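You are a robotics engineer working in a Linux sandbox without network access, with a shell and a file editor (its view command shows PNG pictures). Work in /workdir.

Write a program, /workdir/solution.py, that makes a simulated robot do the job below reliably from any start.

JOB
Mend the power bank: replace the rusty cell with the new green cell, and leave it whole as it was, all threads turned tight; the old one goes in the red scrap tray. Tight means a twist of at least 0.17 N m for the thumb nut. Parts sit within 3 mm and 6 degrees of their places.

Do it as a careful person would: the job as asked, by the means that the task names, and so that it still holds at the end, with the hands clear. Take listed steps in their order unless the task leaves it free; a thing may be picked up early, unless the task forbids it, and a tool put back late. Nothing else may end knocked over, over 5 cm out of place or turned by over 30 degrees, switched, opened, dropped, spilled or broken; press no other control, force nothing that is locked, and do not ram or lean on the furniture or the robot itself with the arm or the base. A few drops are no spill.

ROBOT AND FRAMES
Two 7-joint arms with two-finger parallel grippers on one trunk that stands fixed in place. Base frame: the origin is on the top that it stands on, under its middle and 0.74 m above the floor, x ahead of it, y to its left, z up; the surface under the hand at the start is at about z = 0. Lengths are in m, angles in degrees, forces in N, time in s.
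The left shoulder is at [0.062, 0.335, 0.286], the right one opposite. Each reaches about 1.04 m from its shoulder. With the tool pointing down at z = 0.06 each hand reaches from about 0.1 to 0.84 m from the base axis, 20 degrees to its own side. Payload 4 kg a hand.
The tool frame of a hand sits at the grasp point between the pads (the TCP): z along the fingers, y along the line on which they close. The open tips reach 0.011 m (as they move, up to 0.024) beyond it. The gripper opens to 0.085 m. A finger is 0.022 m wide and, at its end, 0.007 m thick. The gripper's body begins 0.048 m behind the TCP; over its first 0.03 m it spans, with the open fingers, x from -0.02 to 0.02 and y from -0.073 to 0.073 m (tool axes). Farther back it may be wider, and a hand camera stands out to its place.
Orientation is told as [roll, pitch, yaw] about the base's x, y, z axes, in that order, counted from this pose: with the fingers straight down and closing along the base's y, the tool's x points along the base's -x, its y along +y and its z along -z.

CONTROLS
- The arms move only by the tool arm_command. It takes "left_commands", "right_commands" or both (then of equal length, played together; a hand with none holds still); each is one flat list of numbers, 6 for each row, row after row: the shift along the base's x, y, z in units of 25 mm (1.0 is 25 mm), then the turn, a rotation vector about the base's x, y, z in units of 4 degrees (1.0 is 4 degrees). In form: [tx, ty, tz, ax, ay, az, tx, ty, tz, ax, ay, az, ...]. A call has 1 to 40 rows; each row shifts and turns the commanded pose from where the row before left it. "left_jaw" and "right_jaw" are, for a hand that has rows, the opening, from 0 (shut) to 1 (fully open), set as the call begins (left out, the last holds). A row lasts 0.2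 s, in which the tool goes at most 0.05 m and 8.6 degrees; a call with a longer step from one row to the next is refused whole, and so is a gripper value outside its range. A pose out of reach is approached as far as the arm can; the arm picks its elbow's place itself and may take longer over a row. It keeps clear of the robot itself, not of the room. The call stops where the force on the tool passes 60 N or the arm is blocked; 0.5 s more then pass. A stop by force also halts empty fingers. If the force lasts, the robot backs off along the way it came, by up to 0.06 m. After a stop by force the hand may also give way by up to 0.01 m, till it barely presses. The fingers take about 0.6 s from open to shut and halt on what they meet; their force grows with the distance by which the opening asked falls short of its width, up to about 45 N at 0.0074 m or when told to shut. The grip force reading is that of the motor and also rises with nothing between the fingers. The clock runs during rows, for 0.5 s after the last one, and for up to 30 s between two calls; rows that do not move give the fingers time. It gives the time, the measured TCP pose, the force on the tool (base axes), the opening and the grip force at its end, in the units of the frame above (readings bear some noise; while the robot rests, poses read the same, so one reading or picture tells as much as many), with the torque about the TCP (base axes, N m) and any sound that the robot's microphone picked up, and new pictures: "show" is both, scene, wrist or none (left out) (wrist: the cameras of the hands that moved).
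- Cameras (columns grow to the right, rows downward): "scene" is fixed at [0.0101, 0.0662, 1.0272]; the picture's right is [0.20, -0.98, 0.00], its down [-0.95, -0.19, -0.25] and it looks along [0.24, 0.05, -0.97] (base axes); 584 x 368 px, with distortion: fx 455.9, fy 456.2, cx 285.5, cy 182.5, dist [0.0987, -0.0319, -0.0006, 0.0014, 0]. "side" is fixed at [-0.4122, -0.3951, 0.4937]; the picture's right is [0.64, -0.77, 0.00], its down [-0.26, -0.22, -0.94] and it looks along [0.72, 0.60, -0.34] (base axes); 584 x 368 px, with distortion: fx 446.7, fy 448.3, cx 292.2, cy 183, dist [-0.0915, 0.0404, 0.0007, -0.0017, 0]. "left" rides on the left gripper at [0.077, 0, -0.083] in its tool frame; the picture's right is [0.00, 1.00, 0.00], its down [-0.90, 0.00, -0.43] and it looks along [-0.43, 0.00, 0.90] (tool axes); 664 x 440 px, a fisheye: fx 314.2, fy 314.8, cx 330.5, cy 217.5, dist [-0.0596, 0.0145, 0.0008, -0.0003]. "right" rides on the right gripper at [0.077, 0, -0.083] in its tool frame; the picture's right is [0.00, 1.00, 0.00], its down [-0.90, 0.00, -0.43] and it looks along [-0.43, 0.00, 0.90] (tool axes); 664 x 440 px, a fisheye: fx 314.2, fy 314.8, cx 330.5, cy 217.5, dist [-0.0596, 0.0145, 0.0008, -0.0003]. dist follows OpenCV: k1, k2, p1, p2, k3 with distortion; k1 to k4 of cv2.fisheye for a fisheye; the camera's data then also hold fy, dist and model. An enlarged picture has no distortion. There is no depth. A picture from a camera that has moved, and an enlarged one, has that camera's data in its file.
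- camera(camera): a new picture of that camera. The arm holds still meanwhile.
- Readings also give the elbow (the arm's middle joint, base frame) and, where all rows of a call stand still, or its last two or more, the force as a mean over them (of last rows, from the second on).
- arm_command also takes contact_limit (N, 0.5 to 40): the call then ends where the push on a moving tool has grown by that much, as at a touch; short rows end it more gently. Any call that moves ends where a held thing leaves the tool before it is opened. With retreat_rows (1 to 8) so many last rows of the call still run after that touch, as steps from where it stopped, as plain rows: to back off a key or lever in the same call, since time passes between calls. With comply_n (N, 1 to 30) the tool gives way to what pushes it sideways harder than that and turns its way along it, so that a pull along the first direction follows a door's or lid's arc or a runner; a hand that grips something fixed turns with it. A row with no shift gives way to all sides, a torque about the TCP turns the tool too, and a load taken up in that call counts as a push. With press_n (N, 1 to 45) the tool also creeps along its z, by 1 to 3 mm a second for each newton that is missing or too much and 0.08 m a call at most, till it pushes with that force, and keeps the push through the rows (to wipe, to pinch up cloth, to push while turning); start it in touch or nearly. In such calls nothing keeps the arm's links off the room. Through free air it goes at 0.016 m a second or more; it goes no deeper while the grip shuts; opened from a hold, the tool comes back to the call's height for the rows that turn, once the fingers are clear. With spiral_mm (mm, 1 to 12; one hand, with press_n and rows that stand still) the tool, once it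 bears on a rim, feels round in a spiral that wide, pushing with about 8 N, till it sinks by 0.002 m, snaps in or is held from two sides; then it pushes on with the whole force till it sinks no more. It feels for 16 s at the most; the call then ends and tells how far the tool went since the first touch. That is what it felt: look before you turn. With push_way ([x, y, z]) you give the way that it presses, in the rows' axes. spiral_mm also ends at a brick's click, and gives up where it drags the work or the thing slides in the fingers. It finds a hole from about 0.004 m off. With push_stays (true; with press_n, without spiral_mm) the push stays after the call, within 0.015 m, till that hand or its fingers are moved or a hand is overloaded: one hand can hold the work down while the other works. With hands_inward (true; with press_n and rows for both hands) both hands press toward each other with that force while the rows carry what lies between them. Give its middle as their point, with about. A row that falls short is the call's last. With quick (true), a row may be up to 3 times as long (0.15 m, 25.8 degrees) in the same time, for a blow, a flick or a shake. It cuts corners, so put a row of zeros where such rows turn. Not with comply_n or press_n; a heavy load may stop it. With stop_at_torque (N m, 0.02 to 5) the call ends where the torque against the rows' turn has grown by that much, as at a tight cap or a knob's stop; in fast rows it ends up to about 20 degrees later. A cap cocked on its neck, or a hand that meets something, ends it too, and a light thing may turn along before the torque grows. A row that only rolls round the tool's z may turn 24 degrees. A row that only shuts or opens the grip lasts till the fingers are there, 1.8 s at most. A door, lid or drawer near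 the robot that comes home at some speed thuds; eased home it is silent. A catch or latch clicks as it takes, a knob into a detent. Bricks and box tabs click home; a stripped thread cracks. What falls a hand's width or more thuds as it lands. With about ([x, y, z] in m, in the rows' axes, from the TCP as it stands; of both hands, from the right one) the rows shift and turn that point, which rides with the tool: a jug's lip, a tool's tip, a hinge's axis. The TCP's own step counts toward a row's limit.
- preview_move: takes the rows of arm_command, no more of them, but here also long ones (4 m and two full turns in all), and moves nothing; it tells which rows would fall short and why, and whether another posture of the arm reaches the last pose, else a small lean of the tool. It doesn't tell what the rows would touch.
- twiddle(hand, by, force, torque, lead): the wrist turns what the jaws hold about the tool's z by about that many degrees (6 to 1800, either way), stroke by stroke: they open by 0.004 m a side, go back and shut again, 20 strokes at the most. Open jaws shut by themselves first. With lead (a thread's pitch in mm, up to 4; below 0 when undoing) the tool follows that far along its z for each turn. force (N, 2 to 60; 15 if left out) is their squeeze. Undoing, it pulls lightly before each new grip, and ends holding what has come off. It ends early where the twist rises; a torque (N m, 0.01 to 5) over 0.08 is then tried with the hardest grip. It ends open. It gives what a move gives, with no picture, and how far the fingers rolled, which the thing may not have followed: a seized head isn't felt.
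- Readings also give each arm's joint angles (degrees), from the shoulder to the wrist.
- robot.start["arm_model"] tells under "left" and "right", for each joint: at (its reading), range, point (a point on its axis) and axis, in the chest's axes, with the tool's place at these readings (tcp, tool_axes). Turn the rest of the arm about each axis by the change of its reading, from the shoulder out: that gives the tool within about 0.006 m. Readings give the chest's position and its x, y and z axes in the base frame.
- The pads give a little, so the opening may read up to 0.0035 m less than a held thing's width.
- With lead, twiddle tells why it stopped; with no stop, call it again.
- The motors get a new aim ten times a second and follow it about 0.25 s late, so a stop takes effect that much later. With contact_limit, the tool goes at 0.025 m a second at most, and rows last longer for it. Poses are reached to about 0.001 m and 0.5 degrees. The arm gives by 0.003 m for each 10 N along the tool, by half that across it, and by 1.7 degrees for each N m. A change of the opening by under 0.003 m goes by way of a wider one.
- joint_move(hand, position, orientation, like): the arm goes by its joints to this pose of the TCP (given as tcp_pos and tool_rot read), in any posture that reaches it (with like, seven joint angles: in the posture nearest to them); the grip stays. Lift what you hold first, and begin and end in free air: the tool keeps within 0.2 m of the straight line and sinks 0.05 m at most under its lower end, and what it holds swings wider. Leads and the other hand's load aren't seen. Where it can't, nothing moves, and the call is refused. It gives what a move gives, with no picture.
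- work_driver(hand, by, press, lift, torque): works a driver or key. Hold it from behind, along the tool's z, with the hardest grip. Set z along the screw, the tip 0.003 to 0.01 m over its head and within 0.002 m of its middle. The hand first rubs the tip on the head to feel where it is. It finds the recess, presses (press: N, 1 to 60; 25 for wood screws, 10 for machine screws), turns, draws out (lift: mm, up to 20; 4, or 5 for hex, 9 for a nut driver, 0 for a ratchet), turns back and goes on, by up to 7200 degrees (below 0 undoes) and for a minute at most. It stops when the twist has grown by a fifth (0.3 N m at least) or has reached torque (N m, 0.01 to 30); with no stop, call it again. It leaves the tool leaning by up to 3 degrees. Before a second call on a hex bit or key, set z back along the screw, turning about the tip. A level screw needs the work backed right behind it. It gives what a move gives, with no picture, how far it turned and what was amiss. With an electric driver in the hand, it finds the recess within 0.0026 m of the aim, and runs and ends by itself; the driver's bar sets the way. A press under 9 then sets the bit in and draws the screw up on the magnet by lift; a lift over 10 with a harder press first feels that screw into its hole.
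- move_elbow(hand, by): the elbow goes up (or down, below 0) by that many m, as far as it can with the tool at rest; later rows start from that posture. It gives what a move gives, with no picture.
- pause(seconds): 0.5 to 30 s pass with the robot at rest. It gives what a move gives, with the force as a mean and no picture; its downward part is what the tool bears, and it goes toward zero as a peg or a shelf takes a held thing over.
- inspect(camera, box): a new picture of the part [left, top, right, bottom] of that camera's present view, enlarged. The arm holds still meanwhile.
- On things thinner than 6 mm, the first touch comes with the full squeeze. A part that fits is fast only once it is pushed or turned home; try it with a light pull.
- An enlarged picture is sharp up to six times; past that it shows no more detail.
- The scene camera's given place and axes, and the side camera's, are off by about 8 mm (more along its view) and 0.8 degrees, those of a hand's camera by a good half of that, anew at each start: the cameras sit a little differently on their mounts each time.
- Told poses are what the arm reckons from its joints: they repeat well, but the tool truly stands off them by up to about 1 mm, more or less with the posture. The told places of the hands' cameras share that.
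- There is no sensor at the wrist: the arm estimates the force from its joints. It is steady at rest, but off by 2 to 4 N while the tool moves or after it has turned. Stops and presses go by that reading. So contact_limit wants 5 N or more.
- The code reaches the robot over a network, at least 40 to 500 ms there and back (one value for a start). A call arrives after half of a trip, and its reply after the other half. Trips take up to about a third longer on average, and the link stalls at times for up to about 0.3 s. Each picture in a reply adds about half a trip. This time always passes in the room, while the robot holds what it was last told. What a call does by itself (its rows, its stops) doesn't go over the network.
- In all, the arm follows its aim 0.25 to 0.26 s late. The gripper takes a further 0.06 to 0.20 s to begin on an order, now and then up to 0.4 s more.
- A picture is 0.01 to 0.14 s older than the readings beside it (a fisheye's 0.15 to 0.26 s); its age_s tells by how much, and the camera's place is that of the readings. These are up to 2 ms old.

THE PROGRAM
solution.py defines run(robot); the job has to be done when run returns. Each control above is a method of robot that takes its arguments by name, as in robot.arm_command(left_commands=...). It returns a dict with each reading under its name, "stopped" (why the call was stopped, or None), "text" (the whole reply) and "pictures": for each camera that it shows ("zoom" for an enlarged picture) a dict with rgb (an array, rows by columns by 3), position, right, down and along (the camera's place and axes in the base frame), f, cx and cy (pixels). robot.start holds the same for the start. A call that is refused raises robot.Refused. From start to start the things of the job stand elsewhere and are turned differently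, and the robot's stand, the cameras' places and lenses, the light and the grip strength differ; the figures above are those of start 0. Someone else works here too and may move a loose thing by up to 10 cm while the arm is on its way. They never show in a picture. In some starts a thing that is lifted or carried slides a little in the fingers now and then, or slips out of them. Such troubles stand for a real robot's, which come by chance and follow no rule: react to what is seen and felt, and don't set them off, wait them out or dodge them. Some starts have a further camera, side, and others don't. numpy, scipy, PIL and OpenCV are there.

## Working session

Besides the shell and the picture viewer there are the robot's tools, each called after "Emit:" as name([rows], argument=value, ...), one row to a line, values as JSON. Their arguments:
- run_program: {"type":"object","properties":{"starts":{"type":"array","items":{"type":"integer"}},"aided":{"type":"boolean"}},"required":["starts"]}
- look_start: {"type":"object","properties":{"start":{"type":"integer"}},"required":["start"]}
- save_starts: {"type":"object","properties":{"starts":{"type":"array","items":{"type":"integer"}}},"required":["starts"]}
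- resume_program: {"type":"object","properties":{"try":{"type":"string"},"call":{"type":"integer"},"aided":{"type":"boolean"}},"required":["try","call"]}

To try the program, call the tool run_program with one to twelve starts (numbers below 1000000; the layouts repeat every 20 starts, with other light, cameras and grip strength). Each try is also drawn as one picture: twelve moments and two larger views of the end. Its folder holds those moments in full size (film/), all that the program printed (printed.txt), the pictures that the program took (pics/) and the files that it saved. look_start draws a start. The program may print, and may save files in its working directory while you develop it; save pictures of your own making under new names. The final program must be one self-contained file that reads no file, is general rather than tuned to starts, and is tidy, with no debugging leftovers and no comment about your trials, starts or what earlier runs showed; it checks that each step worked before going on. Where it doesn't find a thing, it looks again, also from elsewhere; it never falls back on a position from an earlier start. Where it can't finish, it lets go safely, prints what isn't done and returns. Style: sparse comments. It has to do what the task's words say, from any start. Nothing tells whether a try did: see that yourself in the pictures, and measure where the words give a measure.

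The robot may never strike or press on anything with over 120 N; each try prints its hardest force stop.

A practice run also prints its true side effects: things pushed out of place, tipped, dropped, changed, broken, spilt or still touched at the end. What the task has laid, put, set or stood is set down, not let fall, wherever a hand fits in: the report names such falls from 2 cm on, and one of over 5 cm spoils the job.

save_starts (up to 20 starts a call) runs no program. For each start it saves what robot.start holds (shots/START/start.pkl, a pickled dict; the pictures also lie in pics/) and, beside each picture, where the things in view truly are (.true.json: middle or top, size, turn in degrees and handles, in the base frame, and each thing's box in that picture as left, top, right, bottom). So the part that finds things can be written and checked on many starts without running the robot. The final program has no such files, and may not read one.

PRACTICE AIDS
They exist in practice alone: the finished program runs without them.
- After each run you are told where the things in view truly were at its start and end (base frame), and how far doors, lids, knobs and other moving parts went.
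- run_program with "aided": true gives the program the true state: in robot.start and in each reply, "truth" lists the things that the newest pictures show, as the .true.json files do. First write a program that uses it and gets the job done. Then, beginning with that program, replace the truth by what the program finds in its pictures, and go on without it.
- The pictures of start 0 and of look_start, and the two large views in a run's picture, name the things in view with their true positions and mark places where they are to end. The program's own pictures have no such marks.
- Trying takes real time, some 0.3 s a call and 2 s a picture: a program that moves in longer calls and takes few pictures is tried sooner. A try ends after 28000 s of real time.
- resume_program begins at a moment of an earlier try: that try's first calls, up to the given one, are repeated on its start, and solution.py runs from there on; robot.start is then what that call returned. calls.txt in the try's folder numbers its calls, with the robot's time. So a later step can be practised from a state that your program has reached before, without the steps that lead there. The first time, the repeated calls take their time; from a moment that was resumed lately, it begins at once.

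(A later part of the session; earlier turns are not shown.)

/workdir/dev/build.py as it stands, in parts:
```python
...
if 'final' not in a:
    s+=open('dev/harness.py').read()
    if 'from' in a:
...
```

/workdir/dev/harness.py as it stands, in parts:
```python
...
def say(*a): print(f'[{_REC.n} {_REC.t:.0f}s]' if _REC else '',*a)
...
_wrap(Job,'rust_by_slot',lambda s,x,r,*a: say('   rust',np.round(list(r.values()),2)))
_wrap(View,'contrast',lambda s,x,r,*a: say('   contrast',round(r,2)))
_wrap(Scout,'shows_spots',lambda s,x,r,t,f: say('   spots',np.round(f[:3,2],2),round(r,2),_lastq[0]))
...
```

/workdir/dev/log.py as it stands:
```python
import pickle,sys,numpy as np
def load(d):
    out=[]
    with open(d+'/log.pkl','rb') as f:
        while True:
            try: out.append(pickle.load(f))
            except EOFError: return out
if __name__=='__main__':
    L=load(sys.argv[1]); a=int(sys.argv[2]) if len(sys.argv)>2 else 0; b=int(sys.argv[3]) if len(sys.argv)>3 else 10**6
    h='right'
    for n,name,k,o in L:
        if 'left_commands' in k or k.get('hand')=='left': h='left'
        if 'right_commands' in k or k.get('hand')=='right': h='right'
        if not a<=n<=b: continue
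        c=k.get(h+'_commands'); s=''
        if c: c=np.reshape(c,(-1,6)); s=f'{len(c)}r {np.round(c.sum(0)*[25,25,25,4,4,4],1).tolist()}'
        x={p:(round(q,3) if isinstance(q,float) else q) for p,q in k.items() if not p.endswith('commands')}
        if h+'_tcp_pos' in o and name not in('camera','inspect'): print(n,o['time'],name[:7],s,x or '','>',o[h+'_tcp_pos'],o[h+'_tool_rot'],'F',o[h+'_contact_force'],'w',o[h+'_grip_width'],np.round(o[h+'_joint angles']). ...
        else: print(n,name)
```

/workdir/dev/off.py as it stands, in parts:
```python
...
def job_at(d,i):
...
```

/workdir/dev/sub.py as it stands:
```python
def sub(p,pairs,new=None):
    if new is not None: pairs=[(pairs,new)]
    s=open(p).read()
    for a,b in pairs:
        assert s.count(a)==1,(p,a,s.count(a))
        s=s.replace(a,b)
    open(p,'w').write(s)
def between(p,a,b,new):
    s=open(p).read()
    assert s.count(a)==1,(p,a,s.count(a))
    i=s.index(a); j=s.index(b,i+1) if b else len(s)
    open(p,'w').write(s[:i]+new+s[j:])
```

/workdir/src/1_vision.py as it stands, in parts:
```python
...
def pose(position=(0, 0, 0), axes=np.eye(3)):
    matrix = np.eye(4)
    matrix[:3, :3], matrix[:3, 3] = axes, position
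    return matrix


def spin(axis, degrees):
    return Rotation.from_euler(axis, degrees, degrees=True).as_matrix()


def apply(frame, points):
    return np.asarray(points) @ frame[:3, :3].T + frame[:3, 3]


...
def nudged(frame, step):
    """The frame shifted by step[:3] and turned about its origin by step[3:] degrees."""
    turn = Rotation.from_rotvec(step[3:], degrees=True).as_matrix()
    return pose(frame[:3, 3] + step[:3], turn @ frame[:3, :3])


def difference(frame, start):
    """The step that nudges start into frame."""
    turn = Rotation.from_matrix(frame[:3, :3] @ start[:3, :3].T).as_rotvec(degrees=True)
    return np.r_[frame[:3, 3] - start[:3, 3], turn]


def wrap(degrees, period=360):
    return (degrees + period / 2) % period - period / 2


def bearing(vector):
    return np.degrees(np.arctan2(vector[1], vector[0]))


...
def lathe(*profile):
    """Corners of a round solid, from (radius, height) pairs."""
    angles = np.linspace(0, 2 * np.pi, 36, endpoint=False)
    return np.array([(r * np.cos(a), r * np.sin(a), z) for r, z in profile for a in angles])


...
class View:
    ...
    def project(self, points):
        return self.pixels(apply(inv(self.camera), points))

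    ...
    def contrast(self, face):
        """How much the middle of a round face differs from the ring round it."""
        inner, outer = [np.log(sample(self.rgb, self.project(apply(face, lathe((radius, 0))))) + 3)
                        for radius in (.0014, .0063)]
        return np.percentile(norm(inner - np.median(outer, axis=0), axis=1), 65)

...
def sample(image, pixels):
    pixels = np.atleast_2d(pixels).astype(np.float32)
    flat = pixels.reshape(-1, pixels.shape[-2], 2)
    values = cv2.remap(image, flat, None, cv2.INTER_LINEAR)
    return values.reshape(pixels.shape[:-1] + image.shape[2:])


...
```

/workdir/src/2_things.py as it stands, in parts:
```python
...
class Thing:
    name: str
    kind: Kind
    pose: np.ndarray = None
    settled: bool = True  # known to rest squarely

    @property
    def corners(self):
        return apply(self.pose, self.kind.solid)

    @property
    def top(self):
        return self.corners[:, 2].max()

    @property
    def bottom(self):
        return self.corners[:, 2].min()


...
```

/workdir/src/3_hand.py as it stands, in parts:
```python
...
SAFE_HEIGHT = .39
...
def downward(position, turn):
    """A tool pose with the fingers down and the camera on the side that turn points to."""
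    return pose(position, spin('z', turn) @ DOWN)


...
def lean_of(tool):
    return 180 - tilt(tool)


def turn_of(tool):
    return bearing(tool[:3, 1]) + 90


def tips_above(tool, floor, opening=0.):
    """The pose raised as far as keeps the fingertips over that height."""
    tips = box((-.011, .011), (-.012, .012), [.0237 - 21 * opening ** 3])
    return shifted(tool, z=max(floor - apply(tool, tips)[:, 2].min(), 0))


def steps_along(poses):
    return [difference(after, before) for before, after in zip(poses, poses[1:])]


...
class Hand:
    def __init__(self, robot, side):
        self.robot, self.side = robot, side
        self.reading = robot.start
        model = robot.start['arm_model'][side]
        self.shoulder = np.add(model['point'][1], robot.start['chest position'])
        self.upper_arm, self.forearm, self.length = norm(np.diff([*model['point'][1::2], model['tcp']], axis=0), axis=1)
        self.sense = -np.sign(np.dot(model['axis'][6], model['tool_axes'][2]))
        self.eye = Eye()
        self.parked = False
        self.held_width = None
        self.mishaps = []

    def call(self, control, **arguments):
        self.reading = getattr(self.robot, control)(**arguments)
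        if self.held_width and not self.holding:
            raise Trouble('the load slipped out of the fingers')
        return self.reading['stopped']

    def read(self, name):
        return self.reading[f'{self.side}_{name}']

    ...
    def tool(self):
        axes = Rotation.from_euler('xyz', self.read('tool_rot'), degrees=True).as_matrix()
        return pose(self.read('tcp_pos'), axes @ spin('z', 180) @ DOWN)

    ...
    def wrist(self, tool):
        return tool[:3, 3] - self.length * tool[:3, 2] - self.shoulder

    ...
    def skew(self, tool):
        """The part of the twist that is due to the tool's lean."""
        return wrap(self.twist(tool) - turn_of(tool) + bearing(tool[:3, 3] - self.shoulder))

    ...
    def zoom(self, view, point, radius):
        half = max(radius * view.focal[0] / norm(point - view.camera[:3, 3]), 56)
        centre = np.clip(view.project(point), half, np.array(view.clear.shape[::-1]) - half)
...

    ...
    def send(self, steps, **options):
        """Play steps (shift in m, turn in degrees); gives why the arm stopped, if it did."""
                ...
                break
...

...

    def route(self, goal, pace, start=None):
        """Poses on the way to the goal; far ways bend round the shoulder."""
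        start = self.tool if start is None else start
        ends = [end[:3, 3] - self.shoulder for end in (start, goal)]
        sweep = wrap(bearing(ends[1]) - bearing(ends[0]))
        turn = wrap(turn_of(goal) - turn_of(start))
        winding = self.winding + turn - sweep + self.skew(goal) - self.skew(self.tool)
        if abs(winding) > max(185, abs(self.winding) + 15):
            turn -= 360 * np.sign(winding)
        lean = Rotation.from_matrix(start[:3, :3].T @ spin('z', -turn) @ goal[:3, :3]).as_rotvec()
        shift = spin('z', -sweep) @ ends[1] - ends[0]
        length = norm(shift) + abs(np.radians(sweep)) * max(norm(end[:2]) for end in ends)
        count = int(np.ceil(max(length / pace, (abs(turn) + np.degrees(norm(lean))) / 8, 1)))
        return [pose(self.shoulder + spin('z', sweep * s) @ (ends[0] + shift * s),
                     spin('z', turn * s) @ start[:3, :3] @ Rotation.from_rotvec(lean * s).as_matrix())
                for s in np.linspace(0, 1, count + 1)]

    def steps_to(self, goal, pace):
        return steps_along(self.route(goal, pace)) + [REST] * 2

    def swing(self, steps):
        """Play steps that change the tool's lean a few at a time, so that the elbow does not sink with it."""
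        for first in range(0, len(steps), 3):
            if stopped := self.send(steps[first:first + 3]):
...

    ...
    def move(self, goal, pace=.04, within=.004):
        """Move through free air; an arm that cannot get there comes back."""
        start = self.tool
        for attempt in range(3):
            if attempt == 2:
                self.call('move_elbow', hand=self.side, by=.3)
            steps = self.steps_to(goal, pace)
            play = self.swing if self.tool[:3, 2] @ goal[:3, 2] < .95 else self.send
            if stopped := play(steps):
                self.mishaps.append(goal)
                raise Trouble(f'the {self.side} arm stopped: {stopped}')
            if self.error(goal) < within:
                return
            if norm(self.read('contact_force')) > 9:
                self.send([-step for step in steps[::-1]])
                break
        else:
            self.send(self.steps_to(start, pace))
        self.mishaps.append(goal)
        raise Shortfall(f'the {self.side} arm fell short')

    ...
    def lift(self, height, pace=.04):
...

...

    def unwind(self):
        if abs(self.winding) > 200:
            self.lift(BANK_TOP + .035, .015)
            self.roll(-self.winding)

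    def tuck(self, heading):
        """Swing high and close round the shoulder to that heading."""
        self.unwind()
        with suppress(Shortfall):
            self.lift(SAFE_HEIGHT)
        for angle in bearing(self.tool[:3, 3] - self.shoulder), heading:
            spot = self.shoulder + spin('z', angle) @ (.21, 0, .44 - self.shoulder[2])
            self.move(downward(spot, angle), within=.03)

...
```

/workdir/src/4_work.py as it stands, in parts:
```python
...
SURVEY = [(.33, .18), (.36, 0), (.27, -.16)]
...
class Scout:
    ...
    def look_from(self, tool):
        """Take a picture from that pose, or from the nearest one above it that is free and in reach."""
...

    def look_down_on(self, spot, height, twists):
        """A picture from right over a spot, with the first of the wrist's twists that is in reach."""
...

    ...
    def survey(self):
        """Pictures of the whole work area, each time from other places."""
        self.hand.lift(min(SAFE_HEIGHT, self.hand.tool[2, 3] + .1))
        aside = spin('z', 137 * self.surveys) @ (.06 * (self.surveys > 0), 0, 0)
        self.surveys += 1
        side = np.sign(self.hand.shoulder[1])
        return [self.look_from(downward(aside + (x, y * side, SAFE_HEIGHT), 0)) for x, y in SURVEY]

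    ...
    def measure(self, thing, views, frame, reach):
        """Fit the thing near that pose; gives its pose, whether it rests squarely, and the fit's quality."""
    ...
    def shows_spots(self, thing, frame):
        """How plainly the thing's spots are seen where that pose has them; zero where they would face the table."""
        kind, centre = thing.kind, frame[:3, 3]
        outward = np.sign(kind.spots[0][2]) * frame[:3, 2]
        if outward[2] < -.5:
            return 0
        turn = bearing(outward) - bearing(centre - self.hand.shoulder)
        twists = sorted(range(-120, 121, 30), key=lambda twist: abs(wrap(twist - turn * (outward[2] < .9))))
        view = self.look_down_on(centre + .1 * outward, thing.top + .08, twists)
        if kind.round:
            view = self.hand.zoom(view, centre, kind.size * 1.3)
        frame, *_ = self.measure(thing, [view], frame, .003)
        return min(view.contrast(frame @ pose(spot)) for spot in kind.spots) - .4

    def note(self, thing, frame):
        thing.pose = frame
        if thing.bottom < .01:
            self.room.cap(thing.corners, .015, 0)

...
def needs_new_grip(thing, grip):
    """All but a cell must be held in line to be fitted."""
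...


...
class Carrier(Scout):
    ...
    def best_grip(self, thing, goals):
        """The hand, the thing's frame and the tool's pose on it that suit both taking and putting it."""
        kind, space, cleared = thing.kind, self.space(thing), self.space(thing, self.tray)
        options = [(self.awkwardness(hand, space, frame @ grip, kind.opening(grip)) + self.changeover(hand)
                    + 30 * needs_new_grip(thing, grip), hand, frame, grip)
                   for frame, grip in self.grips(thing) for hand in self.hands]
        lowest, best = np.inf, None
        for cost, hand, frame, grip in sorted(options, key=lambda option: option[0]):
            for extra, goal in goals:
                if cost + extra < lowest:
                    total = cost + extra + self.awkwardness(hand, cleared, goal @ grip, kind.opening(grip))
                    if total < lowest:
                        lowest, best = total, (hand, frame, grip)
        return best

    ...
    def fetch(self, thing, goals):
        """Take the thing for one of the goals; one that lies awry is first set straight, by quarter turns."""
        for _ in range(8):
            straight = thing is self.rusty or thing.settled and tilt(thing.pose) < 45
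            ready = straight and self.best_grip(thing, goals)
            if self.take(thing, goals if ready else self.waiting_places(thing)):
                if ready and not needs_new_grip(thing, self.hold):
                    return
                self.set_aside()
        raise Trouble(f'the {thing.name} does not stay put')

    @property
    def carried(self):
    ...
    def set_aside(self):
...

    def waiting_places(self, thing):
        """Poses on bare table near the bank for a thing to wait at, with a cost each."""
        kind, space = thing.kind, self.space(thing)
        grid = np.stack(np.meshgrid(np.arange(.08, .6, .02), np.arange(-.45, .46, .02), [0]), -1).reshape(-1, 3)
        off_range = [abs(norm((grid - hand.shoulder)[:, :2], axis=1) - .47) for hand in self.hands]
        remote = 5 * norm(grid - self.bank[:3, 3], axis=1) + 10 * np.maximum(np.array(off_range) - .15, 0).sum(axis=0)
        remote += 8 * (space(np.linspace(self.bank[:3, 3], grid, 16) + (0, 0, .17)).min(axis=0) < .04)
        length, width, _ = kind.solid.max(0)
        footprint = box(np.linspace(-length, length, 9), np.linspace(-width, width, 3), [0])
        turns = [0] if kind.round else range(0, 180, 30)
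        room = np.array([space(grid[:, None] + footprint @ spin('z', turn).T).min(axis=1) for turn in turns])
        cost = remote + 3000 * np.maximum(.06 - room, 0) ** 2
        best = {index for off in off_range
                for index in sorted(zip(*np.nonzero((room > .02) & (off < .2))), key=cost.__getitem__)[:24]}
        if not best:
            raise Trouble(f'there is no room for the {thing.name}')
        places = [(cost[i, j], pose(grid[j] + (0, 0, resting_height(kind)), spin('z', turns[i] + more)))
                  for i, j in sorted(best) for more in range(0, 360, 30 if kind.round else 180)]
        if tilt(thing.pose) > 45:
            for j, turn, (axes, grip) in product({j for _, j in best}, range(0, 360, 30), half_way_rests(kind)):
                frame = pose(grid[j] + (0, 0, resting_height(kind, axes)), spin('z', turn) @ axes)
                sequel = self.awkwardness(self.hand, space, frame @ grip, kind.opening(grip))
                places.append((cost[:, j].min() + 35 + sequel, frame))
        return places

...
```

```bash
cd /workdir && awk '/== 11 /{f=1} f' runs/034_start114/out.txt | grep -v "otherwise\|align\|contrast\|touch\|spots" | head -40 | cut -c1-170
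```

```text
[464 889s] == 11 tighten the second nut
[470 905s]    grip second thumb nut left turn -45 lean 0
[475 912s]    locate second thumb nut True [280.5 -10.    6.6] -44.5 tilt 0.0 [0.7  0.93] err [ 0.5 -0.  -0.4] yaw 0.0 Ttilt 0
[483 927s] arm_command:  thud
[483 927s] ** SLIP second thumb nut at [ 210.4 -124.6  153.6]
Trying to tighten the second nut: the load slipped out of the fingers
[484 928s] !! TROUBLE; recover
[496 952s]    search second thumb nut [ 379.4 -175.4    6.8] 14 tilt 180 err [ 1.4 -0.4 -0.2] yaw 0.0 Ttilt 180
[496 952s] == 11 tighten the second nut
[498 952s]    grip second thumb nut left turn 165 lean 30
[523 985s]    locate second thumb nut True [ 377.8 -175.5    6.7] -14.5 tilt 180.0 [0.84 0.93] err [-0.2 -0.5 -0.3] yaw 0.0 Ttilt 180
[549 1020s]    hold second thumb nut [ 2.6  0.7 22.4] d [ 0.1  0.7 -1.4 -0.   0.7 -0. ] [0.99] w 0.0235 err [0.2 0.4 1.7] yaw 0.0 Ttilt 90
[551 1025s]    let go second thumb nut [ 300.  -130.    12.4] -120 gap 1.6
[554 1028s]    grip second thumb nut left turn 240 lean 0
[567 1042s]    locate second thumb nut True [ 301.  -129.7   12.4] -119.3 tilt 90.0 [0.67 1.  ] err [-0.  -0.7  0.4] yaw 0.0 Ttilt 85
[577 1056s]    hold second thumb nut [-6.1  0.3 19.1] d [ 0.4  0.3 -0.8  0.   3.7 -0. ] [1.] w 0.0249 err [-0.5 -0.9  1.1] yaw 0.0 Ttilt 85
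[579 1061s]    let go second thumb nut [300.  -90.   12.4] -90 gap 1.2
[582 1064s]    grip second thumb nut left turn 270 lean 0
[588 1070s]    locate second thumb nut True [300.4 -88.9  12.3] -89.3 tilt 90.0 [0.61 0.82] err [ 0.4 -0.9  0.3] yaw 0.0 Ttilt 85
[597 1083s]    hold second thumb nut [-5.8  0.5 18.5] d [ 0.7  0.5 -0.8 -0.   3.4 -0. ] [0.99] w 0.0249 err [-0.5 -0.9  0.3] yaw 0.0 Ttilt 85
[599 1088s]    let go second thumb nut [300.  -90.   12.4] -90 gap 0.9
[602 1091s]    grip second thumb nut left turn 270 lean 0
[608 1098s]    locate second thumb nut True [300.7 -87.5  12.5] -89.6 tilt 90.0 [0.61 0.82] err [ 0.7 -0.5  0.5] yaw 0.0 Ttilt 85
[618 1112s]    hold second thumb nut [-5.7  0.5 19.6] d [ 0.4  0.5 -0.2  0.   3.3  0. ] [0.99] w 0.0249 err [-0.2 -1.3  0.5] yaw 0.0 Ttilt 86
[620 1117s]    let go second thumb nut [300.  -90.   12.4] -90 gap 0.3
[623 1120s]    grip second thumb nut left turn 270 lean 0
[629 1126s]    locate second thumb nut True [300.3 -89.2  12.2] -89.8 tilt 90.0 [0.73 0.63] err [ 0.3 -0.2  0.2] yaw 0.0 Ttilt 85
[638 1140s]    hold second thumb nut [-6.3  0.6 18.4] d [-0.2  0.6 -0.8 -0.   2.7  0. ] [0.97] w 0.0249 err [-0.7 -0.3  0.8] yaw 0.0 Ttilt 86
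[640 1145s]    let go second thumb nut [300.  -90.   12.4] -90 gap 0.2
[643 1148s]    grip second thumb nut left turn 270 lean 0
[649 1154s]    locate second thumb nut True [299.5 -88.9  12.1] -90.2 tilt 90.0 [0.77 0.74] err [ 0.5 -0.9  0.1] yaw 0.0 Ttilt 85
[659 1171s]    hold second thumb nut [-5.9  0.1 18.7] d [ 0.1  0.1 -0.8  0.   1.2 -0. ] [0.99] w 0.0249 err [ 0.2 -0.6  0.1] yaw 0.0 Ttilt 86
[661 1176s]    let go second thumb nut [300.  -90.   12.4] -90 gap 0.2
[664 1178s]    grip second thumb nut left turn 270 lean 0
[670 1185s]    locate second thumb nut True [299.7 -89.2  12.2] -90.4 tilt 90.0 [0.71 0.7 ] err [-0.3 -0.2  0.2] yaw 0.0 Ttilt 85
[682 1202s]    hold second thumb nut [-6.6  0.2 18.8] d [ 0.2  0.2 -0.9 -0.   1.1 -0. ] [1.] w 0.0249 err [ 0.1 -0.6  0.9] yaw 0.0 Ttilt 86
[684 1207s]    let go second thumb nut [300.  -90.   12.4] -90 gap 0.3
[687 1210s]    grip second thumb nut left turn 270 lean 0
[693 1217s]    locate second thumb nut True [300.9 -89.3  12.2] -90.0 tilt 90.0 [0.61 0.82] err [-0.1 -0.3  0.2] yaw 0.0 Ttilt 85
[704 1233s]    hold second thumb nut [-5.9  0.2 18.9] d [ 0.2  0.2 -0.8 -0.   1.1  0. ] [1.] w 0.0249 err [-0.4 -0.2  0.5] yaw 0.0 Ttilt 86
```

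```bash
cd /workdir && awk '/== 9 /{f=1} f' runs/034_start122/out.txt | grep -v "otherwise\|align\|contrast\|spots" | head -90 | cut -c1-150
```

```text
[388 776s] == 9 put back the hood
[389 776s]    grip hood right turn 90 lean 15
[394 783s]    locate hood True [139.4 169.5  80.6] 0.2 tilt 90.0 [1.   0.88] err [ 0.4 -0.5  0.6] yaw 0.2 Ttilt 90
[396 788s]      touch False [0.  0.3 0.4] z 160.2 F [4.2, 2.5, -0.6]
[398 792s]      touch False [-0.1 -0.1 -0.4] z 189.4 F [-0.9, -1.8, 0.5]
[400 797s]    hold hood [-15.3   0.   78.6] d [-0.1  0.  -0.   0.1  0.1  0. ] [0.99] w 0.0463 err [ 0.2 -0.5  0.2] yaw -63.2 Ttilt 90
[402 802s]      touch True [-0.3  0.8  8.4] z 160.3 F [0.7, 0.0, -2.0]
[402 802s]    let go hood [400. 150.  80.] 0 gap 0.4
[405 805s]    grip hood right turn 180 lean 60
[425 829s]    locate hood True [402.2 151.1  80. ] 0.1 tilt 90.0 [0.98 0.98] err [ 3.2 -0.9 -0. ] yaw 0.1 Ttilt 90
[428 837s]      touch False [ 0.  -0.2 -0.3] z 148.7 F [0.0, 0.1, -1.5]
[430 841s]      touch False [ 0.1 -0.2 -0.4] z 178.4 F [-0.7, -0.3, -1.0]
[454 870s]    hold hood [51.2  1.3 47.8] d [ 1.   1.3 -3.   0.2 -0.3  0.2] [1.] w 0.0439 err [ 0.1 -1.1 -0.2] yaw -0.1 Ttilt 179
[456 875s]      touch True [0.2 0.7 8.9] z 39.9 F [0.4, 0.6, 1.6]
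[456 875s]    let go hood [420.  170.   23.2] -150 gap 1.2
[459 878s]    grip hood right turn 30 lean 0
[468 888s]    locate hood True [420.4 170.7  22.8] -150.0 tilt 0.0 [0.99 0.99] err [ 0.4 -0.3 -1.2] yaw -0.0 Ttilt 180
[470 893s]      touch False [0.3 0.9 0.5] z 45.3 F [-1.5, -0.2, 1.7]
[472 898s]      touch False [-0.5 -0.5 -1.2] z 74.7 F [1.0, -1.5, 0.7]
[475 904s]    hold hood [-0.5 -0.1 22. ] d [ 0.2 -0.1 -0.7 -0.   0.5  0. ] [0.96] w 0.0439 err [-0.1 -0.1 -0.3] yaw 0.1 Ttilt 179
[477 908s]      touch True [ 0.   0.2 24.8] z 139.0 F [-1.0, 2.3, 1.0]
[478 911s]      touch False [ 0.3 -0.9 -1.1] z 168.3 F [0.9, -0.7, -0.6]
[480 912s]    hold hood [-0.6 -0.1 21.4] d [-0.1 -0.  -0.6 -0.   0.2  0.1] [0.99] w 0.0439 err [-0.4 -0.3  0.4] yaw -0.0 Ttilt 179
[482 917s]      touch True [-0.2 -0.  25.5] z 139.1 F [-0.3, 0.9, 1.3]
[483 919s]      touch False [ 0.  -0.2 -0.5] z 168.5 F [1.0, 0.6, 0.2]
[485 920s]    hold hood [-0.2 -0.2 21.3] d [ 0.5 -0.1 -0.1 -0.  -0.2 -0. ] [0.88] w 0.0439 err [ 0.2 -0.1  0.5] yaw -0.5 Ttilt 179
[487 925s]      touch True [-0.5 -0.1 25.4] z 138.9 F [-1.4, -2.1, 1.1]
[488 927s]      touch False [ 0.5  0.1 -0.7] z 167.9 F [1.1, 1.5, -0.6]
[490 928s]    hold hood [-0.1 -0.  21. ] d [ 0.   0.2 -0.2  0.   0.   0.1] [0.97] w 0.0439 err [-0.1 -0.3  0.9] yaw -0.1 Ttilt 179
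[492 933s]      touch True [ 0.2 -0.3 25.8] z 139.1 F [-1.8, -4.0, -0.4]
[493 935s]      touch False [ 0.1 -0.6 -0.7] z 167.8 F [0.7, 1.7, 0.8]
[495 936s]    hold hood [-0.5  0.  20.8] d [-0.3  0.  -0.3  0.  -0.   0. ] [0.97] w 0.0439 err [-0.4 -0.5  1. ] yaw -0.1 Ttilt 179
[497 940s]      touch True [-0.1  0.1 25.9] z 138.9 F [-1.2, -0.7, 1.2]
[498 943s]      touch False [0.3 0.1 0.2] z 168.4 F [-0.7, 1.7, -2.4]
[500 944s]    hold hood [-0.2 -0.1 20.5] d [ 0.2 -0.1 -0.2 -0.  -0.1 -0.1] [0.9] w 0.0439 err [-0.2  0.   1.2] yaw -0.1 Ttilt 179
[502 948s]      touch True [ 1.  -0.  26.2] z 139.0 F [0.8, 0.7, 0.0]
[503 951s]      touch False [-1.  -0.1 -0.7] z 167.2 F [-0.3, -0.3, -0.8]
[505 952s]    hold hood [-0.2 -0.2 20.9] d [ 0.  -0.1  0.4 -0.  -0.6 -0.1] [0.9] w 0.0439 err [ 0.5 -0.1  1.3] yaw 0.0 Ttilt 180
[507 956s]      touch True [-0.2  0.2 25.7] z 138.9 F [0.7, -0.2, -1.2]
[508 959s]      touch False [0.2 0.4 0. ] z 168.3 F [-0.2, -0.3, -0.4]
[510 960s]    hold hood [-0.3 -0.1 20.7] d [-0.1  0.2 -0.2  0.   0.3  0.1] [0.85] w 0.0439 err [ 0.6 -0.9  1.5] yaw -0.6 Ttilt 180
[512 964s]      touch True [-0.  -1.  39.9] z 152.9 F [1.1, 2.0, -2.0]
Trying to put back the hood: the hood does not go into its place
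[512 964s] !! TROUBLE; recover
[513 966s]      touch False [0.2 0.2 0.1] z 168.4 F [-2.7, -0.5, -1.2]
[516 972s]    hold hood [-0.4  0.2 21. ] d [-0.1  0.3  0.3  0.  -0.2  0.1] [0.99] w 0.0439 err [ 0.7 -0.1  0.9] yaw -0.8 Ttilt 180
[518 977s]      touch True [0.3 0.2 9.4] z 45.7 F [-0.5, -1.7, 1.5]
[518 977s]    let go hood [380.  150.   23.2] -150 gap 1.4
[534 1011s]    search hood [380.5 149.6  23.9] -150 tilt 180 err [ 0.5 -0.4 -0.1] yaw 0.1 Ttilt 180
[540 1022s] == 9 put back the hood
[568 1077s]    calib left [-0.31  1.93  3.27 -0.07  0.2  -0.2 ] [0.99 1.   1.   0.99 0.99 0.99 0.99 0.99] err [-0.9  0.5 -0.1] yaw 0.5 Ttilt 180
[569 1077s]    grip hood left turn 30 lean 15
[576 1088s]    locate hood True [378.8 150.8  24.1] -149.5 tilt 180.0 [1. 1.] err [-1.2  0.8  0.1] yaw 0.5 Ttilt 180
[581 1098s]      touch False [-0.6  0.1 -0.4] z 45.0 F [-1.1, 3.0, -0.1]
[584 1103s] ** SLIP hood at [323.  118.2  74.4]
Trying to put back the hood: the load slipped out of the fingers
[585 1105s] !! TROUBLE; recover
[600 1142s]    search hood [375.8 151.3  23.5] -154 tilt 180 err [-0.2  0.3  0.5] yaw 0.9 Ttilt 180
[606 1156s] == 9 put back the hood
[607 1156s]    grip hood left turn 26 lean 45
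[623 1179s]    locate hood True [376.8 151.1  23.7] -154.0 tilt 180.0 [0.96 0.95] err [0.8 0.1 0.7] yaw 1.0 Ttilt 180
[627 1188s]      touch False [-0.2 -0.1  0.1] z 39.3 F [-0.2, -0.8, 2.4]
[629 1193s]      touch False [ 0.   0.1 -0.7] z 68.2 F [-1.5, -1.1, -1.8]
[643 1209s]    hold hood [-41.    0.1  62.6] d [-0.2  0.1 -0.   0.1  0.4  0.1] [1.] w 0.0439 err [-0.1 -0.4  0.2] yaw 59.8 Ttilt 90
[645 1214s]      touch True [-0.3  0.1  8.7] z 154.0 F [-0.2, -0.1, 2.2]
[645 1214s]    let go hood [420.  70.  80.] 60 gap 0.7
[648 1217s]    grip hood left turn 240 lean 45
[708 1292s]    locate hood True [417.3  72.1  81.3] 60.3 tilt 90.0 [0.99 0.86] err [-0.7  1.1  1.3] yaw 25.3 Ttilt 90
Trying to put back the hood: the left arm fell short
[743 1330s] !! TROUBLE; recover
[744 1331s] == 9 put back the hood
[746 1331s]    grip hood left turn 60 lean 75
[760 1348s]    locate hood True [416.3  70.6  80.1] 59.4 tilt 90.0 [0.89 0.94] err [-1.7 -0.4  0.1] yaw 24.4 Ttilt 90
[762 1354s]      touch False [ 1.2 -0.1  1. ] z 144.8 F [-0.5, 2.5, -2.2]
[764 1359s]      touch False [-0.5 -0.4  0. ] z 174.8 F [-0.4, -0.8, -2.4]
[778 1374s]    hold hood [56.3 -0.2 36.8] d [-0.6 -0.2 -1.  -0.  -0.6 -0.2] [1.] w 0.0439 err [-1.   1.  -0.2] yaw 0.2 Ttilt 1
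[780 1379s]      touch True [-0.1  0.9  8.7] z 44.2 F [-0.8, -2.2, 2.1]
[780 1379s]    let go hood [400.  150.   23.2] 30 gap 0.8
[783 1383s]    grip hood left turn 210 lean 0
[791 1399s]    locate hood True [400.3 150.7  23.7] 30.2 tilt 0.0 [1.   0.99] err [-0.7  0.7  0.7] yaw 0.2 Ttilt 0
[796 1408s]      touch False [-0.  -0.1  0.4] z 46.1 F [0.7, 0.1, 3.0]
[798 1412s]      touch False [-0.4  0.  -0.4] z 75.3 F [-2.2, -0.5, -1.7]
[801 1418s]    hold hood [-0.4  0.5 22.4] d [-0.3  0.5 -0.1  0.1 -0.1  0.2] [0.99] w 0.0439 err [-0.3  0.1  0.5] yaw 0.5 Ttilt 0
[803 1423s]      touch False [ 0.2  0.2 -0.1] z 114.6 F [-0.3, 0.7, 1.1]
[805 1426s]      touch False [-0.5 -0.2 -0.2] z 103.4 F [0.1, 0.3, 0.6]
[806 1426s]    hold hood [-0.5  0.2 22.3] d [-0.1 -0.3 -0.1 -0.   0.1 -0.2] [1.] w 0.0439 err [0.  0.1 0.1] yaw 0.2 Ttilt 0
[807 1428s]      touch True [-0.2 -0.2  5.6] z 98.2 F [-1.3, 1.1, -1.0]
[807 1428s]    let go hood [229.1   9.1  75.2] 90 gap 0.6
[814 1437s] == 10 tighten the first nut
[815 1437s]    grip first thumb nut left turn -45 lean 0
```

```bash
cd /workdir && for s in 122 113 118; do echo "--- $s"; grep -A14 "SLIP hood" runs/034_start$s/out.txt | grep "SLIP\|spots\|search hood\|contrast\|grip hood\|let go hood" | head -16 | cut -c1-150; grep "let go hood\|locate hood" runs/034_start$s/out.txt | head -8 | cut -c1-150; done; python3 - <<'E'
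import sys,numpy as np; sys.path.insert(0,'dev')
from log import load
last=None
for n,name,k,o in load('runs/034_start122'):
    if 645<=n<=830 and name in('arm_command',):
        j=np.round(o['left_joint angles']).astype(int)
        if last is None or abs(j-last).max()>25: print(n,name[:4],np.round(np.array(o['left_tcp_pos'])*1e3).astype(int),np.round(o['left_tool_rot']).astype(int),round(o['left_elbow'][2],2),j.tolist()); last=j
E
```

```text
--- 122
[172 413s] ** SLIP hood at [228.9   8.6 159.1]
[183 438s]    contrast 0.0
[183 438s]    contrast 1.03
[183 438s]    spots [0. 0. 1.] -0.4 [0.98]
[185 442s]    contrast 0.04
[185 442s]    contrast 0.07
[185 442s]    spots [ 1. -0.  0.] -0.36 [0.91]
[185 442s]    spots [ 0. -0. -1.] 0 [0.91]
[187 448s]    contrast 0.03
[187 448s]    contrast 0.06
[187 448s]    spots [-1.  0. -0.] -0.37 [0.93]
[187 448s]    search hood [228.7   9.2  76.7] 90 tilt 180 err [-0.3 -0.8  1.7] yaw -0.0 Ttilt 0
[584 1103s] ** SLIP hood at [323.  118.2  74.4]
[596 1131s]    contrast 0.16
[596 1131s]    contrast 0.22
[596 1131s]    spots [0. 0. 1.] -0.24 [1.]
[165 398s]    locate hood True [229.    8.8  76. ] 89.9 tilt 0.0 [0.98 0.96] err [ 1.  -0.2  1. ] yaw -0.1 Ttilt 0
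[222 524s]    locate hood True [228.9   9.2  76.1] 89.9 tilt 180.0 [0.98 0.98] err [-0.1 -0.8  1.1] yaw -0.1 Ttilt 0
[252 570s]    let go hood [140. 170.  80.] 0 gap 0.3
[394 783s]    locate hood True [139.4 169.5  80.6] 0.2 tilt 90.0 [1.   0.88] err [ 0.4 -0.5  0.6] yaw 0.2 Ttilt 90
[402 802s]    let go hood [400. 150.  80.] 0 gap 0.4
[425 829s]    locate hood True [402.2 151.1  80. ] 0.1 tilt 90.0 [0.98 0.98] err [ 3.2 -0.9 -0. ] yaw 0.1 Ttilt 90
[456 875s]    let go hood [420.  170.   23.2] -150 gap 1.2
[468 888s]    locate hood True [420.4 170.7  22.8] -150.0 tilt 0.0 [0.99 0.99] err [ 0.4 -0.3 -1.2] yaw -0.0 Ttilt 180
--- 113
[180 415s] ** SLIP hood at [222.6 272.6 165.3]
[191 438s]    contrast 0.0
[191 438s]    contrast 3.3
[191 438s]    spots [0. 0. 1.] -0.4 [1.]
[193 442s]    contrast 0.03
[193 442s]    contrast 0.06
[193 442s]    spots [1.   0.02 0.  ] -0.37 [0.9]
[193 442s]    spots [ 0.  0. -1.] 0 [0.9]
[200 459s]    contrast 0.01
[200 459s]    contrast 0.01
[200 459s]    spots [-1.   -0.02 -0.  ] -0.39 [0.92]
[200 459s]    search hood [222.3 272.2  24.2] 91 tilt 180 err [ 0.3 -0.8  1.2] yaw 0.2 Ttilt 0
[172 396s]    locate hood True [228.2  58.9  75.4] 90.2 tilt 0.0 [1.   0.99] err [ 0.2 -0.1  0.4] yaw 0.2 Ttilt 0
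[468 869s]    locate hood True [222.  272.3  24. ] 91.1 tilt 180.0 [1. 1.] err [-0.  -0.7  1. ] yaw 0.1 Ttilt 0
[499 913s]    let go hood [ 160. -150.   80.] 120 gap 0.7
[529 947s]    locate hood True [ 159.8 -151.1   79.7] 119.9 tilt 90.0 [1.   0.99] err [ 0.8 -1.1 -0.3] yaw -0.1 Ttilt 90
[551 982s]    let go hood [ 160.  -150.    23.2] 120 gap 0.5
[602 1063s]    locate hood True [ 158.8 -148.9   23.4] 119.9 tilt 0.0 [0.96 0.98] err [-1.2  0.1  0.4] yaw -0.1 Ttilt 180
[652 1145s]    let go hood [340.  110.   23.2] 120 gap 0.8
[715 1264s]    locate hood True [341.2 109.9  24.4] 119.7 tilt 180.0 [1. 1.] err [ 0.2 -0.1  1.4] yaw -0.3 Ttilt 180
--- 118
[158 392s]    locate hood True [228.1 -41.3  75.6] 90.2 tilt 0.0 [1.   0.99] err [ 0.1 -0.3  0.6] yaw 0.2 Ttilt 0
[208 506s]    locate hood True [227.7 -41.1  87.4] 90.6 tilt 167.3 [0.97 0.92] err [-0.3  0.9  0.4] yaw 0.6 Ttilt 13
[238 554s]    let go hood [180. 190.  80.] 180 gap 0.2
[651 1220s]    locate hood True [180.3 189.5  80.4] -179.0 tilt 90.0 [0.84 0.82] err [0.3 0.5 0.4] yaw 1.0 Ttilt 90
[673 1256s]    let go hood [500.  190.   23.2] 180 gap -0.0
[705 1298s]    locate hood True [500.9 190.5  23.1] -179.9 tilt 0.0 [1. 1.] err [-0.1  0.5 -0.9] yaw 0.1 Ttilt 180
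[758 1397s]    let go hood [420.  210.   23.2] 90 gap 0.1
[783 1448s]    locate hood True [420.8 210.1  23.1] 89.7 tilt 180.0 [1. 1.] err [-0.2 -0.9  0.1] yaw 0.7 Ttilt 180
645 arm_ [412  57 154] [  -1   45 -120] 0.58 [71, 45, 15, 89, 29, 74, -133]
653 arm_ [416  55 195] [  -1   44 -167] 0.67 [76, 24, 14, 120, 61, 44, -126]
655 arm_ [425  69 194] [  0  44 170] 0.69 [71, 16, 18, 135, 100, 25, -138]
657 arm_ [434  84 195] [  0  45 146] 0.7 [23, 13, -12, 141, 171, 19, -170]
659 arm_ [442  99 196] [  0  45 123] 0.65 [-38, 32, -66, 134, 174, 4, -132]
661 arm_ [449 114 195] [  0  45 100] 0.59 [-44, 44, -68, 119, 176, -22, -106]
663 arm_ [456 128 194] [ 0 45 76] 0.64 [-8, 33, -10, 103, 137, -64, -50]
671 arm_ [460 139 183] [  34  -31 -173] 0.55 [-29, 52, -53, 89, 176, -67, 150]
678 arm_ [457 132 296] [ 22 -12 158] 0.64 [-7, 33, -34, 75, 175, -88, 176]
748 arm_ [460 141 266] [  29  -43 -163] 0.6 [-17, 42, -29, 80, 154, -86, 150]
769 arm_ [377 105 145] [   0  -21 -138] 0.65 [19, 29, -3, 106, 160, -57, 130]
773 arm_ [344 118 125] [   0   15 -150] 0.67 [83, 25, 44, 125, 175, -32, 112]
787 arm_ [334 112 147] [-15  -3 109] 0.54 [108, 52, 95, 124, 131, -58, -98]
788 arm_ [422 163 106] [ 0  0 30] 0.61 [63, 38, 58, 114, 138, -52, -13]
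800 arm_ [229   9 169] [ 0  0 90] 0.59 [116, 42, 87, 115, 134, -70, -100]
817 arm_ [301  50 136] [  0   0 135] 0.56 [101, 49, 87, 117, 127, -70, -127]
827 arm_ [257  58 152] [   0    0 -153] 0.32 [98, 84, 127, 121, 116, -118, -175]
```

```bash
cd /workdir && python3 - <<'E'
import sys; sys.path.insert(0,'dev')
from sub import sub, between
sub('src/1_vision.py','''        """How much the middle of a round face differs from the ring round it."""
        inner, outer = [np.log(sample(self.rgb, self.project(apply(face, lathe((radius, 0))))) + 3)
                        for radius in (.0014, .0063)]
''','''        """How much the middle of a round face differs from the ring round it; None if it is out of view."""
        rings = [self.project(apply(face, lathe((radius, 0)))) for radius in (.0014, .0063)]
        if not sample(self.clear, rings[0]).all():
            return None
        inner, outer = [np.log(sample(self.rgb, ring) + 3) for ring in rings]
''')
between('src/4_work.py','        turn = bearing(outward) - bearing','    def note(','''        side, period = (frame[:3, 1], 180) if outward[2] > .9 else (outward, 360)
        turn = bearing(side) - bearing(centre - self.hand.shoulder)
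        twists = sorted(range(-120, 121, 30), key=lambda twist: abs(wrap(twist - turn, period)) + abs(twist) / 10)
        view = self.look_down_on(centre + .1 * outward, thing.top + .08, twists)
        if kind.round:
            view = self.hand.zoom(view, centre, kind.size * 1.3)
        frame, *_ = self.measure(thing, [view], frame, .003)
        contrasts = [view.contrast(frame @ pose(spot)) for spot in kind.spots]
        return min((contrast - .4 for contrast in contrasts if contrast is not None), default=.01)

''')
sub('dev/harness.py',"say('   contrast',round(r,2))","say('   contrast',r and round(r,2))")
sub('src/2_things.py','''    settled: bool = True  # known to rest squarely
''','''    settled: bool = True  # known to rest squarely
    detour: float = 30.   # cost of one more change of grip; it grows, so that these come to an end
''')
sub('src/4_work.py',"+ 30 * needs_new_grip(thing, grip)","+ thing.detour * needs_new_grip(thing, grip)")
sub('src/4_work.py',"cost[:, j].min() + 35 + sequel","cost[:, j].min() + thing.detour + sequel")
sub('src/4_work.py','''                    return
                self.set_aside()
''','''                    return
                self.set_aside()
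                thing.detour += 20
''')
sub('src/4_work.py','''        length, width, _ = kind.solid.max(0)
''','''        remote += 30 * (off_range[self.hands.index(self.hand)] > .21)
        length, width, _ = kind.solid.max(0)
''')
between('src/3_hand.py','    def route(self','    def steps_to(','''    def route(self, goal, pace, start=None):
        """Poses on the way to the goal; far ways bend round the shoulder, and wide turns are made upright."""
        start = self.tool if start is None else start
        near, far = [end[:3, 3] - self.shoulder for end in (start, goal)]
        sweep = wrap(bearing(far) - bearing(near))
        turn = wrap(turn_of(goal) - turn_of(start))
        winding = self.winding + turn - sweep + self.skew(goal) - self.skew(self.tool)
        if abs(winding) > max(185, abs(self.winding) + 15):
            turn -= 360 * np.sign(winding)
        shift = spin('z', -sweep) @ far - near
        length = norm(shift) + abs(np.radians(sweep)) * max(norm(near[:2]), norm(far[:2]))
        stages = [np.r_[share, lean_vector(end)] for share, end in enumerate((start, goal))]
        if abs(turn - sweep) > 30 and max(lean_of(start), lean_of(goal)) > 20:
            stages[1:1] = [stage * (1, 0, 0, 0) for stage in stages]
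        stops = stages[:1]
        for stage in stages[1:]:
            share, *lean = stage - stops[-1]
            count = int(np.ceil(max(share * length / pace, (share * abs(turn) + norm(lean)) / 8, 1)))
            stops += list(np.linspace(stops[-1], stage, count + 1)[1:])
        return [downward(self.shoulder + spin('z', sweep * share) @ (near + shift * share), turn_of(start) + turn * share)
                @ nudged(pose(), [0, 0, 0, *lean]) for share, *lean in stops]

''')
sub('src/3_hand.py','''def tips_above(''','''def lean_vector(tool):
    """The tool's lean as a rotation vector in its own frame."""
    return difference(inv(downward(tool[:3, 3], turn_of(tool))) @ tool, pose())[3:]


def tips_above(''')
sub('src/3_hand.py','''            play = self.swing if self.tool[:3, 2] @ goal[:3, 2] < .95 else self.send
            if stopped := play(steps):''','''            leaning = max(lean_of(start), lean_of(goal)) > 20 and norm(difference(goal, self.tool)[3:]) > 15
            if stopped := self.swing(steps) if leaning else self.send(steps):''')
sub('src/3_hand.py','''    def unwind(self):
        if abs(self.winding) > 200:
''','''    def unwind(self):
        """Undo a flip or a full turn of the wrist."""
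        if self.read('joint angles')[5] < -10:
            with suppress(Shortfall):
                self.lift(SAFE_HEIGHT)
            heading = bearing(self.tool[:3, 3] - self.shoulder)
            self.call('joint_move', hand=self.side, position=self.tucked(heading)[:3, 3].tolist(),
                      orientation=[0, 0, wrap(heading + 180)], like=[-self.outside * heading, 0, 0, 90, 0, 90, 0])
        elif abs(self.winding) > 200:
''')
between('src/3_hand.py','    def tuck(self',None,'''    def tucked(self, heading):
        return downward(self.shoulder + spin('z', heading) @ (.21, 0, .44 - self.shoulder[2]), heading)

    def tuck(self, heading):
        """Swing high and close round the shoulder to that heading."""
        self.unwind()
        with suppress(Shortfall):
            self.lift(SAFE_HEIGHT)
        for angle in bearing(self.tool[:3, 3] - self.shoulder), heading:
            self.move(self.tucked(angle), within=.03)

    def park(self):
        if not self.parked:
            self.tuck(100 * self.outside)
            self.parked = True

    def wake(self):
        if self.parked:
            self.tuck(-30 * self.outside)
            self.parked = False
''')
sub('src/3_hand.py',"        self.upper_arm, self.forearm","        self.outside = np.sign(self.shoulder[1])\n        self.upper_arm, self.forearm")
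sub('src/4_work.py','''        side = np.sign(self.hand.shoulder[1])
        return [self.look_from(downward(aside + (x, y * side, SAFE_HEIGHT), 0)) for x, y in SURVEY]''','''        return [self.look_from(downward(aside + (x, y * self.hand.outside, SAFE_HEIGHT), 0)) for x, y in SURVEY]''')
E
cat > /tmp/t6.py <<'E'
exec(open('/workdir/dev/off.py').read())
job=job_at('/workdir/runs/034_start122',10)
h=job.hands[1]
rng=np.random.default_rng(0)
for i in range(300):
    g=downward((rng.uniform(.2,.5),rng.uniform(0,.3),.15),rng.uniform(-180,180))@pose(axes=spin('y',rng.uniform(-75,75))@spin('x',rng.normal()*3))
    s=downward((rng.uniform(.2,.5),rng.uniform(0,.3),.15),rng.uniform(-180,180))@pose(axes=spin('y',rng.uniform(-75,75)))
    r=h.route(g,.04,s); st=np.array(steps_along(r))
    assert np.allclose(r[0],s,atol=1e-6) and np.allclose(r[-1],g,atol=1e-6),(r[-1],g)
    assert norm(st[:,3:],axis=1).max()<8.3 and norm(st[:,:3],axis=1).max()<.045
print('ok',h.tool.round(2),h.read('tool_rot'),turn_of(h.tool))
t=time.time(); [h.route(g,.015,s) for _ in range(10)]; print((time.time()-t)/10,len(h.route(g,.015,s)))
E
python3 /tmp/t6.py; python3 dev/build.py from=runs/034_start122:10 until=11
```

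```text
ok [[-0.   -1.   -0.01  0.23]
 [-1.    0.   -0.    0.01]
 [ 0.    0.01 -1.    0.16]
 [ 0.    0.    0.    1.  ]] [0.3, 0.2, 89.8] 269.7989527950057
0.0021997690200805664 26
resume runs/034_start122 n 814 t 1436.8 ['813 1436.8 s arm_command', '814 1437.0 s camera']
1724 lines
```

Emit:
resume_program(try="034_start122", call=814, aided=true)

```text
start 122: the program ran to its end; ended at 1616 s after 75 calls; force stops 0; side effects: none; picture: runs/035_start122/film.png
truly, at the start (base frame, m): green cell middle [0.337, 0.097, 0.033], turned 116.0 degrees; yellow hood middle [0.228, 0.01, 0.075], turned -90.0 degrees; thumb nut middle [0.228, 0.078, 0.105], turned -90.0 degrees; thumb nut middle [0.228, -0.058, 0.105], turned -90.0 degrees; scrap top [0.318, -0.24, 0.004], turned -90.0 degrees; leaflet middle [0.566, -0.098, 0.133], turned -102.0 degrees; ring binder middle [0.588, -0.54, 0.159], turned -90.0 degrees; red scrap tray middle [0.318, -0.24, 0.012], turned -90.0 degrees; power bank middle [0.212, 0.01, 0.056], turned -90.0 degrees; magnifying glass middle [0.618, 0.43, 0.009], turned -65.0 degrees
truly, at the end (base frame, m): green cell middle [0.228, 0.01, 0.049], turned 146.0 degrees; blue contact board middle [0.229, 0.011, 0.087], turned -90.0 degrees; yellow hood middle [0.228, 0.009, 0.075], turned -90.0 degrees; thumb nut middle [0.228, 0.078, 0.105], turned -85.0 degrees; thumb nut middle [0.32, -0.071, 0.007], turned -20.0 degrees; rusty cell middle [0.333, -0.24, 0.037], turned -120.0 degrees; scrap top [0.318, -0.24, 0.004], turned -90.0 degrees; power bank middle [0.212, 0.01, 0.056], turned -90.0 degrees; leaflet middle [0.566, -0.098, 0.133], turned -102.0 degrees; red scrap tray middle [0.318, -0.24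, 0.012], turned -90.0 degrees
```

```bash
cd /workdir; python3 dev/log.py runs/035_start122 814 828 | cut -c1-260; tail -5 runs/035_start122/out.txt
```

```text
815 preview_move
816 1439.6 arm_com 2r [0.0, 0.0, 0.0, 0.0, 0.0, 0.0] {'left_jaw': np.float64(0.488)} > [0.2297, 0.0086, 0.1583] [0.3, 0.2, 89.8] F [-0.7, 0.8, -3.0] w 0.042 [114, 40, 82, 116, 135, -65, -102] 
817 1442.3 arm_com 8r [0.0, 0.0, 231.7, 0.0, 0.0, 0.0]  > [0.2297, 0.0088, 0.3902] [0.2, 0.3, 89.8] F [-0.6, 1.4, -4.5] w 0.042 [125, 27, 100, 86, 153, -98, -118] 
818 1453.2 joint_m  {'hand': 'left', 'position': [0.15654920989871934, 0.14917043505921426, 0.44], 'orientation': [0, 0, np.float64(117.52522574374433)], 'like': [np.float64(62.474774256255664), 0, 0, 90, 0, 90, 0]} > [0.1569, 0.1489, 0.44] [-0.2, 0.1, 117.5] 
819 1456.7 arm_com 14r [144.3, -99.9, -335.0, -0.0, 0.2, 17.4]  > [0.3013, 0.0493, 0.1049] [0.2, 0.0, 134.9] F [-1.2, 1.3, -3.3] w 0.042 [52, 25, 3, 118, -3, 37, -1] 
820 camera
821 1458.9 arm_com 4r [38.7, -39.3, 0.1, 0.1, -0.1, -0.0]  > [0.3392, 0.0098, 0.1049] [0.2, -0.1, 134.9] F [-1.4, -0.5, -2.7] w 0.042 [51, 31, 3, 107, -3, 42, -1] 
822 camera
823 1461.2 arm_com 5r [-0.3, 1.5, -55.4, 0.1, -0.2, -0.0]  > [0.3393, 0.0116, 0.0499] [-0.3, -0.2, 134.9] F [-2.9, -0.9, -3.3] w 0.042 [51, 37, 3, 110, -3, 34, -1] 
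824 1462.7 arm_com 4r [-0.3, -0.2, -0.3, -0.2, 0.0, -0.0]  > [0.3391, 0.0113, 0.0497] [0.2, -0.1, 134.9] F [-1.4, -1.1, -3.0] w 0.042 [50, 37, 2, 110, -3, 33, -1] 
825 1464.8 arm_com 7r [-0.2, 0.0, -23.2, 0.1, -0.2, -0.0] {'contact_limit': 9} > [0.3393, 0.0111, 0.0261] [0.0, 0.3, 134.9] F [1.6, 1.0, 1.3] w 0.042 [50, 40, 2, 111, -3, 29, -1] 
826 1466.3 arm_com 2r [0.0, 0.0, 0.0, 0.0, 0.0, 0.0] {'left_jaw': 0.0} > [0.3393, 0.0111, 0.0262] [0.0, 0.3, 134.9] F [1.5, 0.4, 1.3] w 0.0245 [50, 40, 2, 111, -3, 29, -1] 
827 1468.6 arm_com 8r [0.0, 0.0, 29.5, 0.0, 0.0, 0.0] {'contact_limit': 20} > [0.3392, 0.0111, 0.0555] [0.0, 0.3, 134.9] F [-1.2, -0.6, -3.4] w 0.0245 [50, 36, 3, 110, -3, 34, -1] 
828 1470.3 arm_com 4r [0.0, 0.0, 49.5, 0.0, 0.0, 0.0]  > [0.3389, 0.0112, 0.1059] [0.0, 0.3, 134.9] F [0.2, 0.5, -0.9] w 0.0245 [50, 30, 3, 108, -2, 42, -2] 
[842 1486s]      align 3 [-0.1 -0.1  0.4  0.3  0.  -0.1]
[843 1487s]      touch True [-0.8  0.   5.6] z 129.5 F [-2.0, -0.7, 1.0]
[882 1603s] twiddle: the twist at the wrist rose to the torque asked for 
[888 1614s]    nut sits [228.1  77.9 107.2] [1. 1.]
[889 1616s] end; real 443
```

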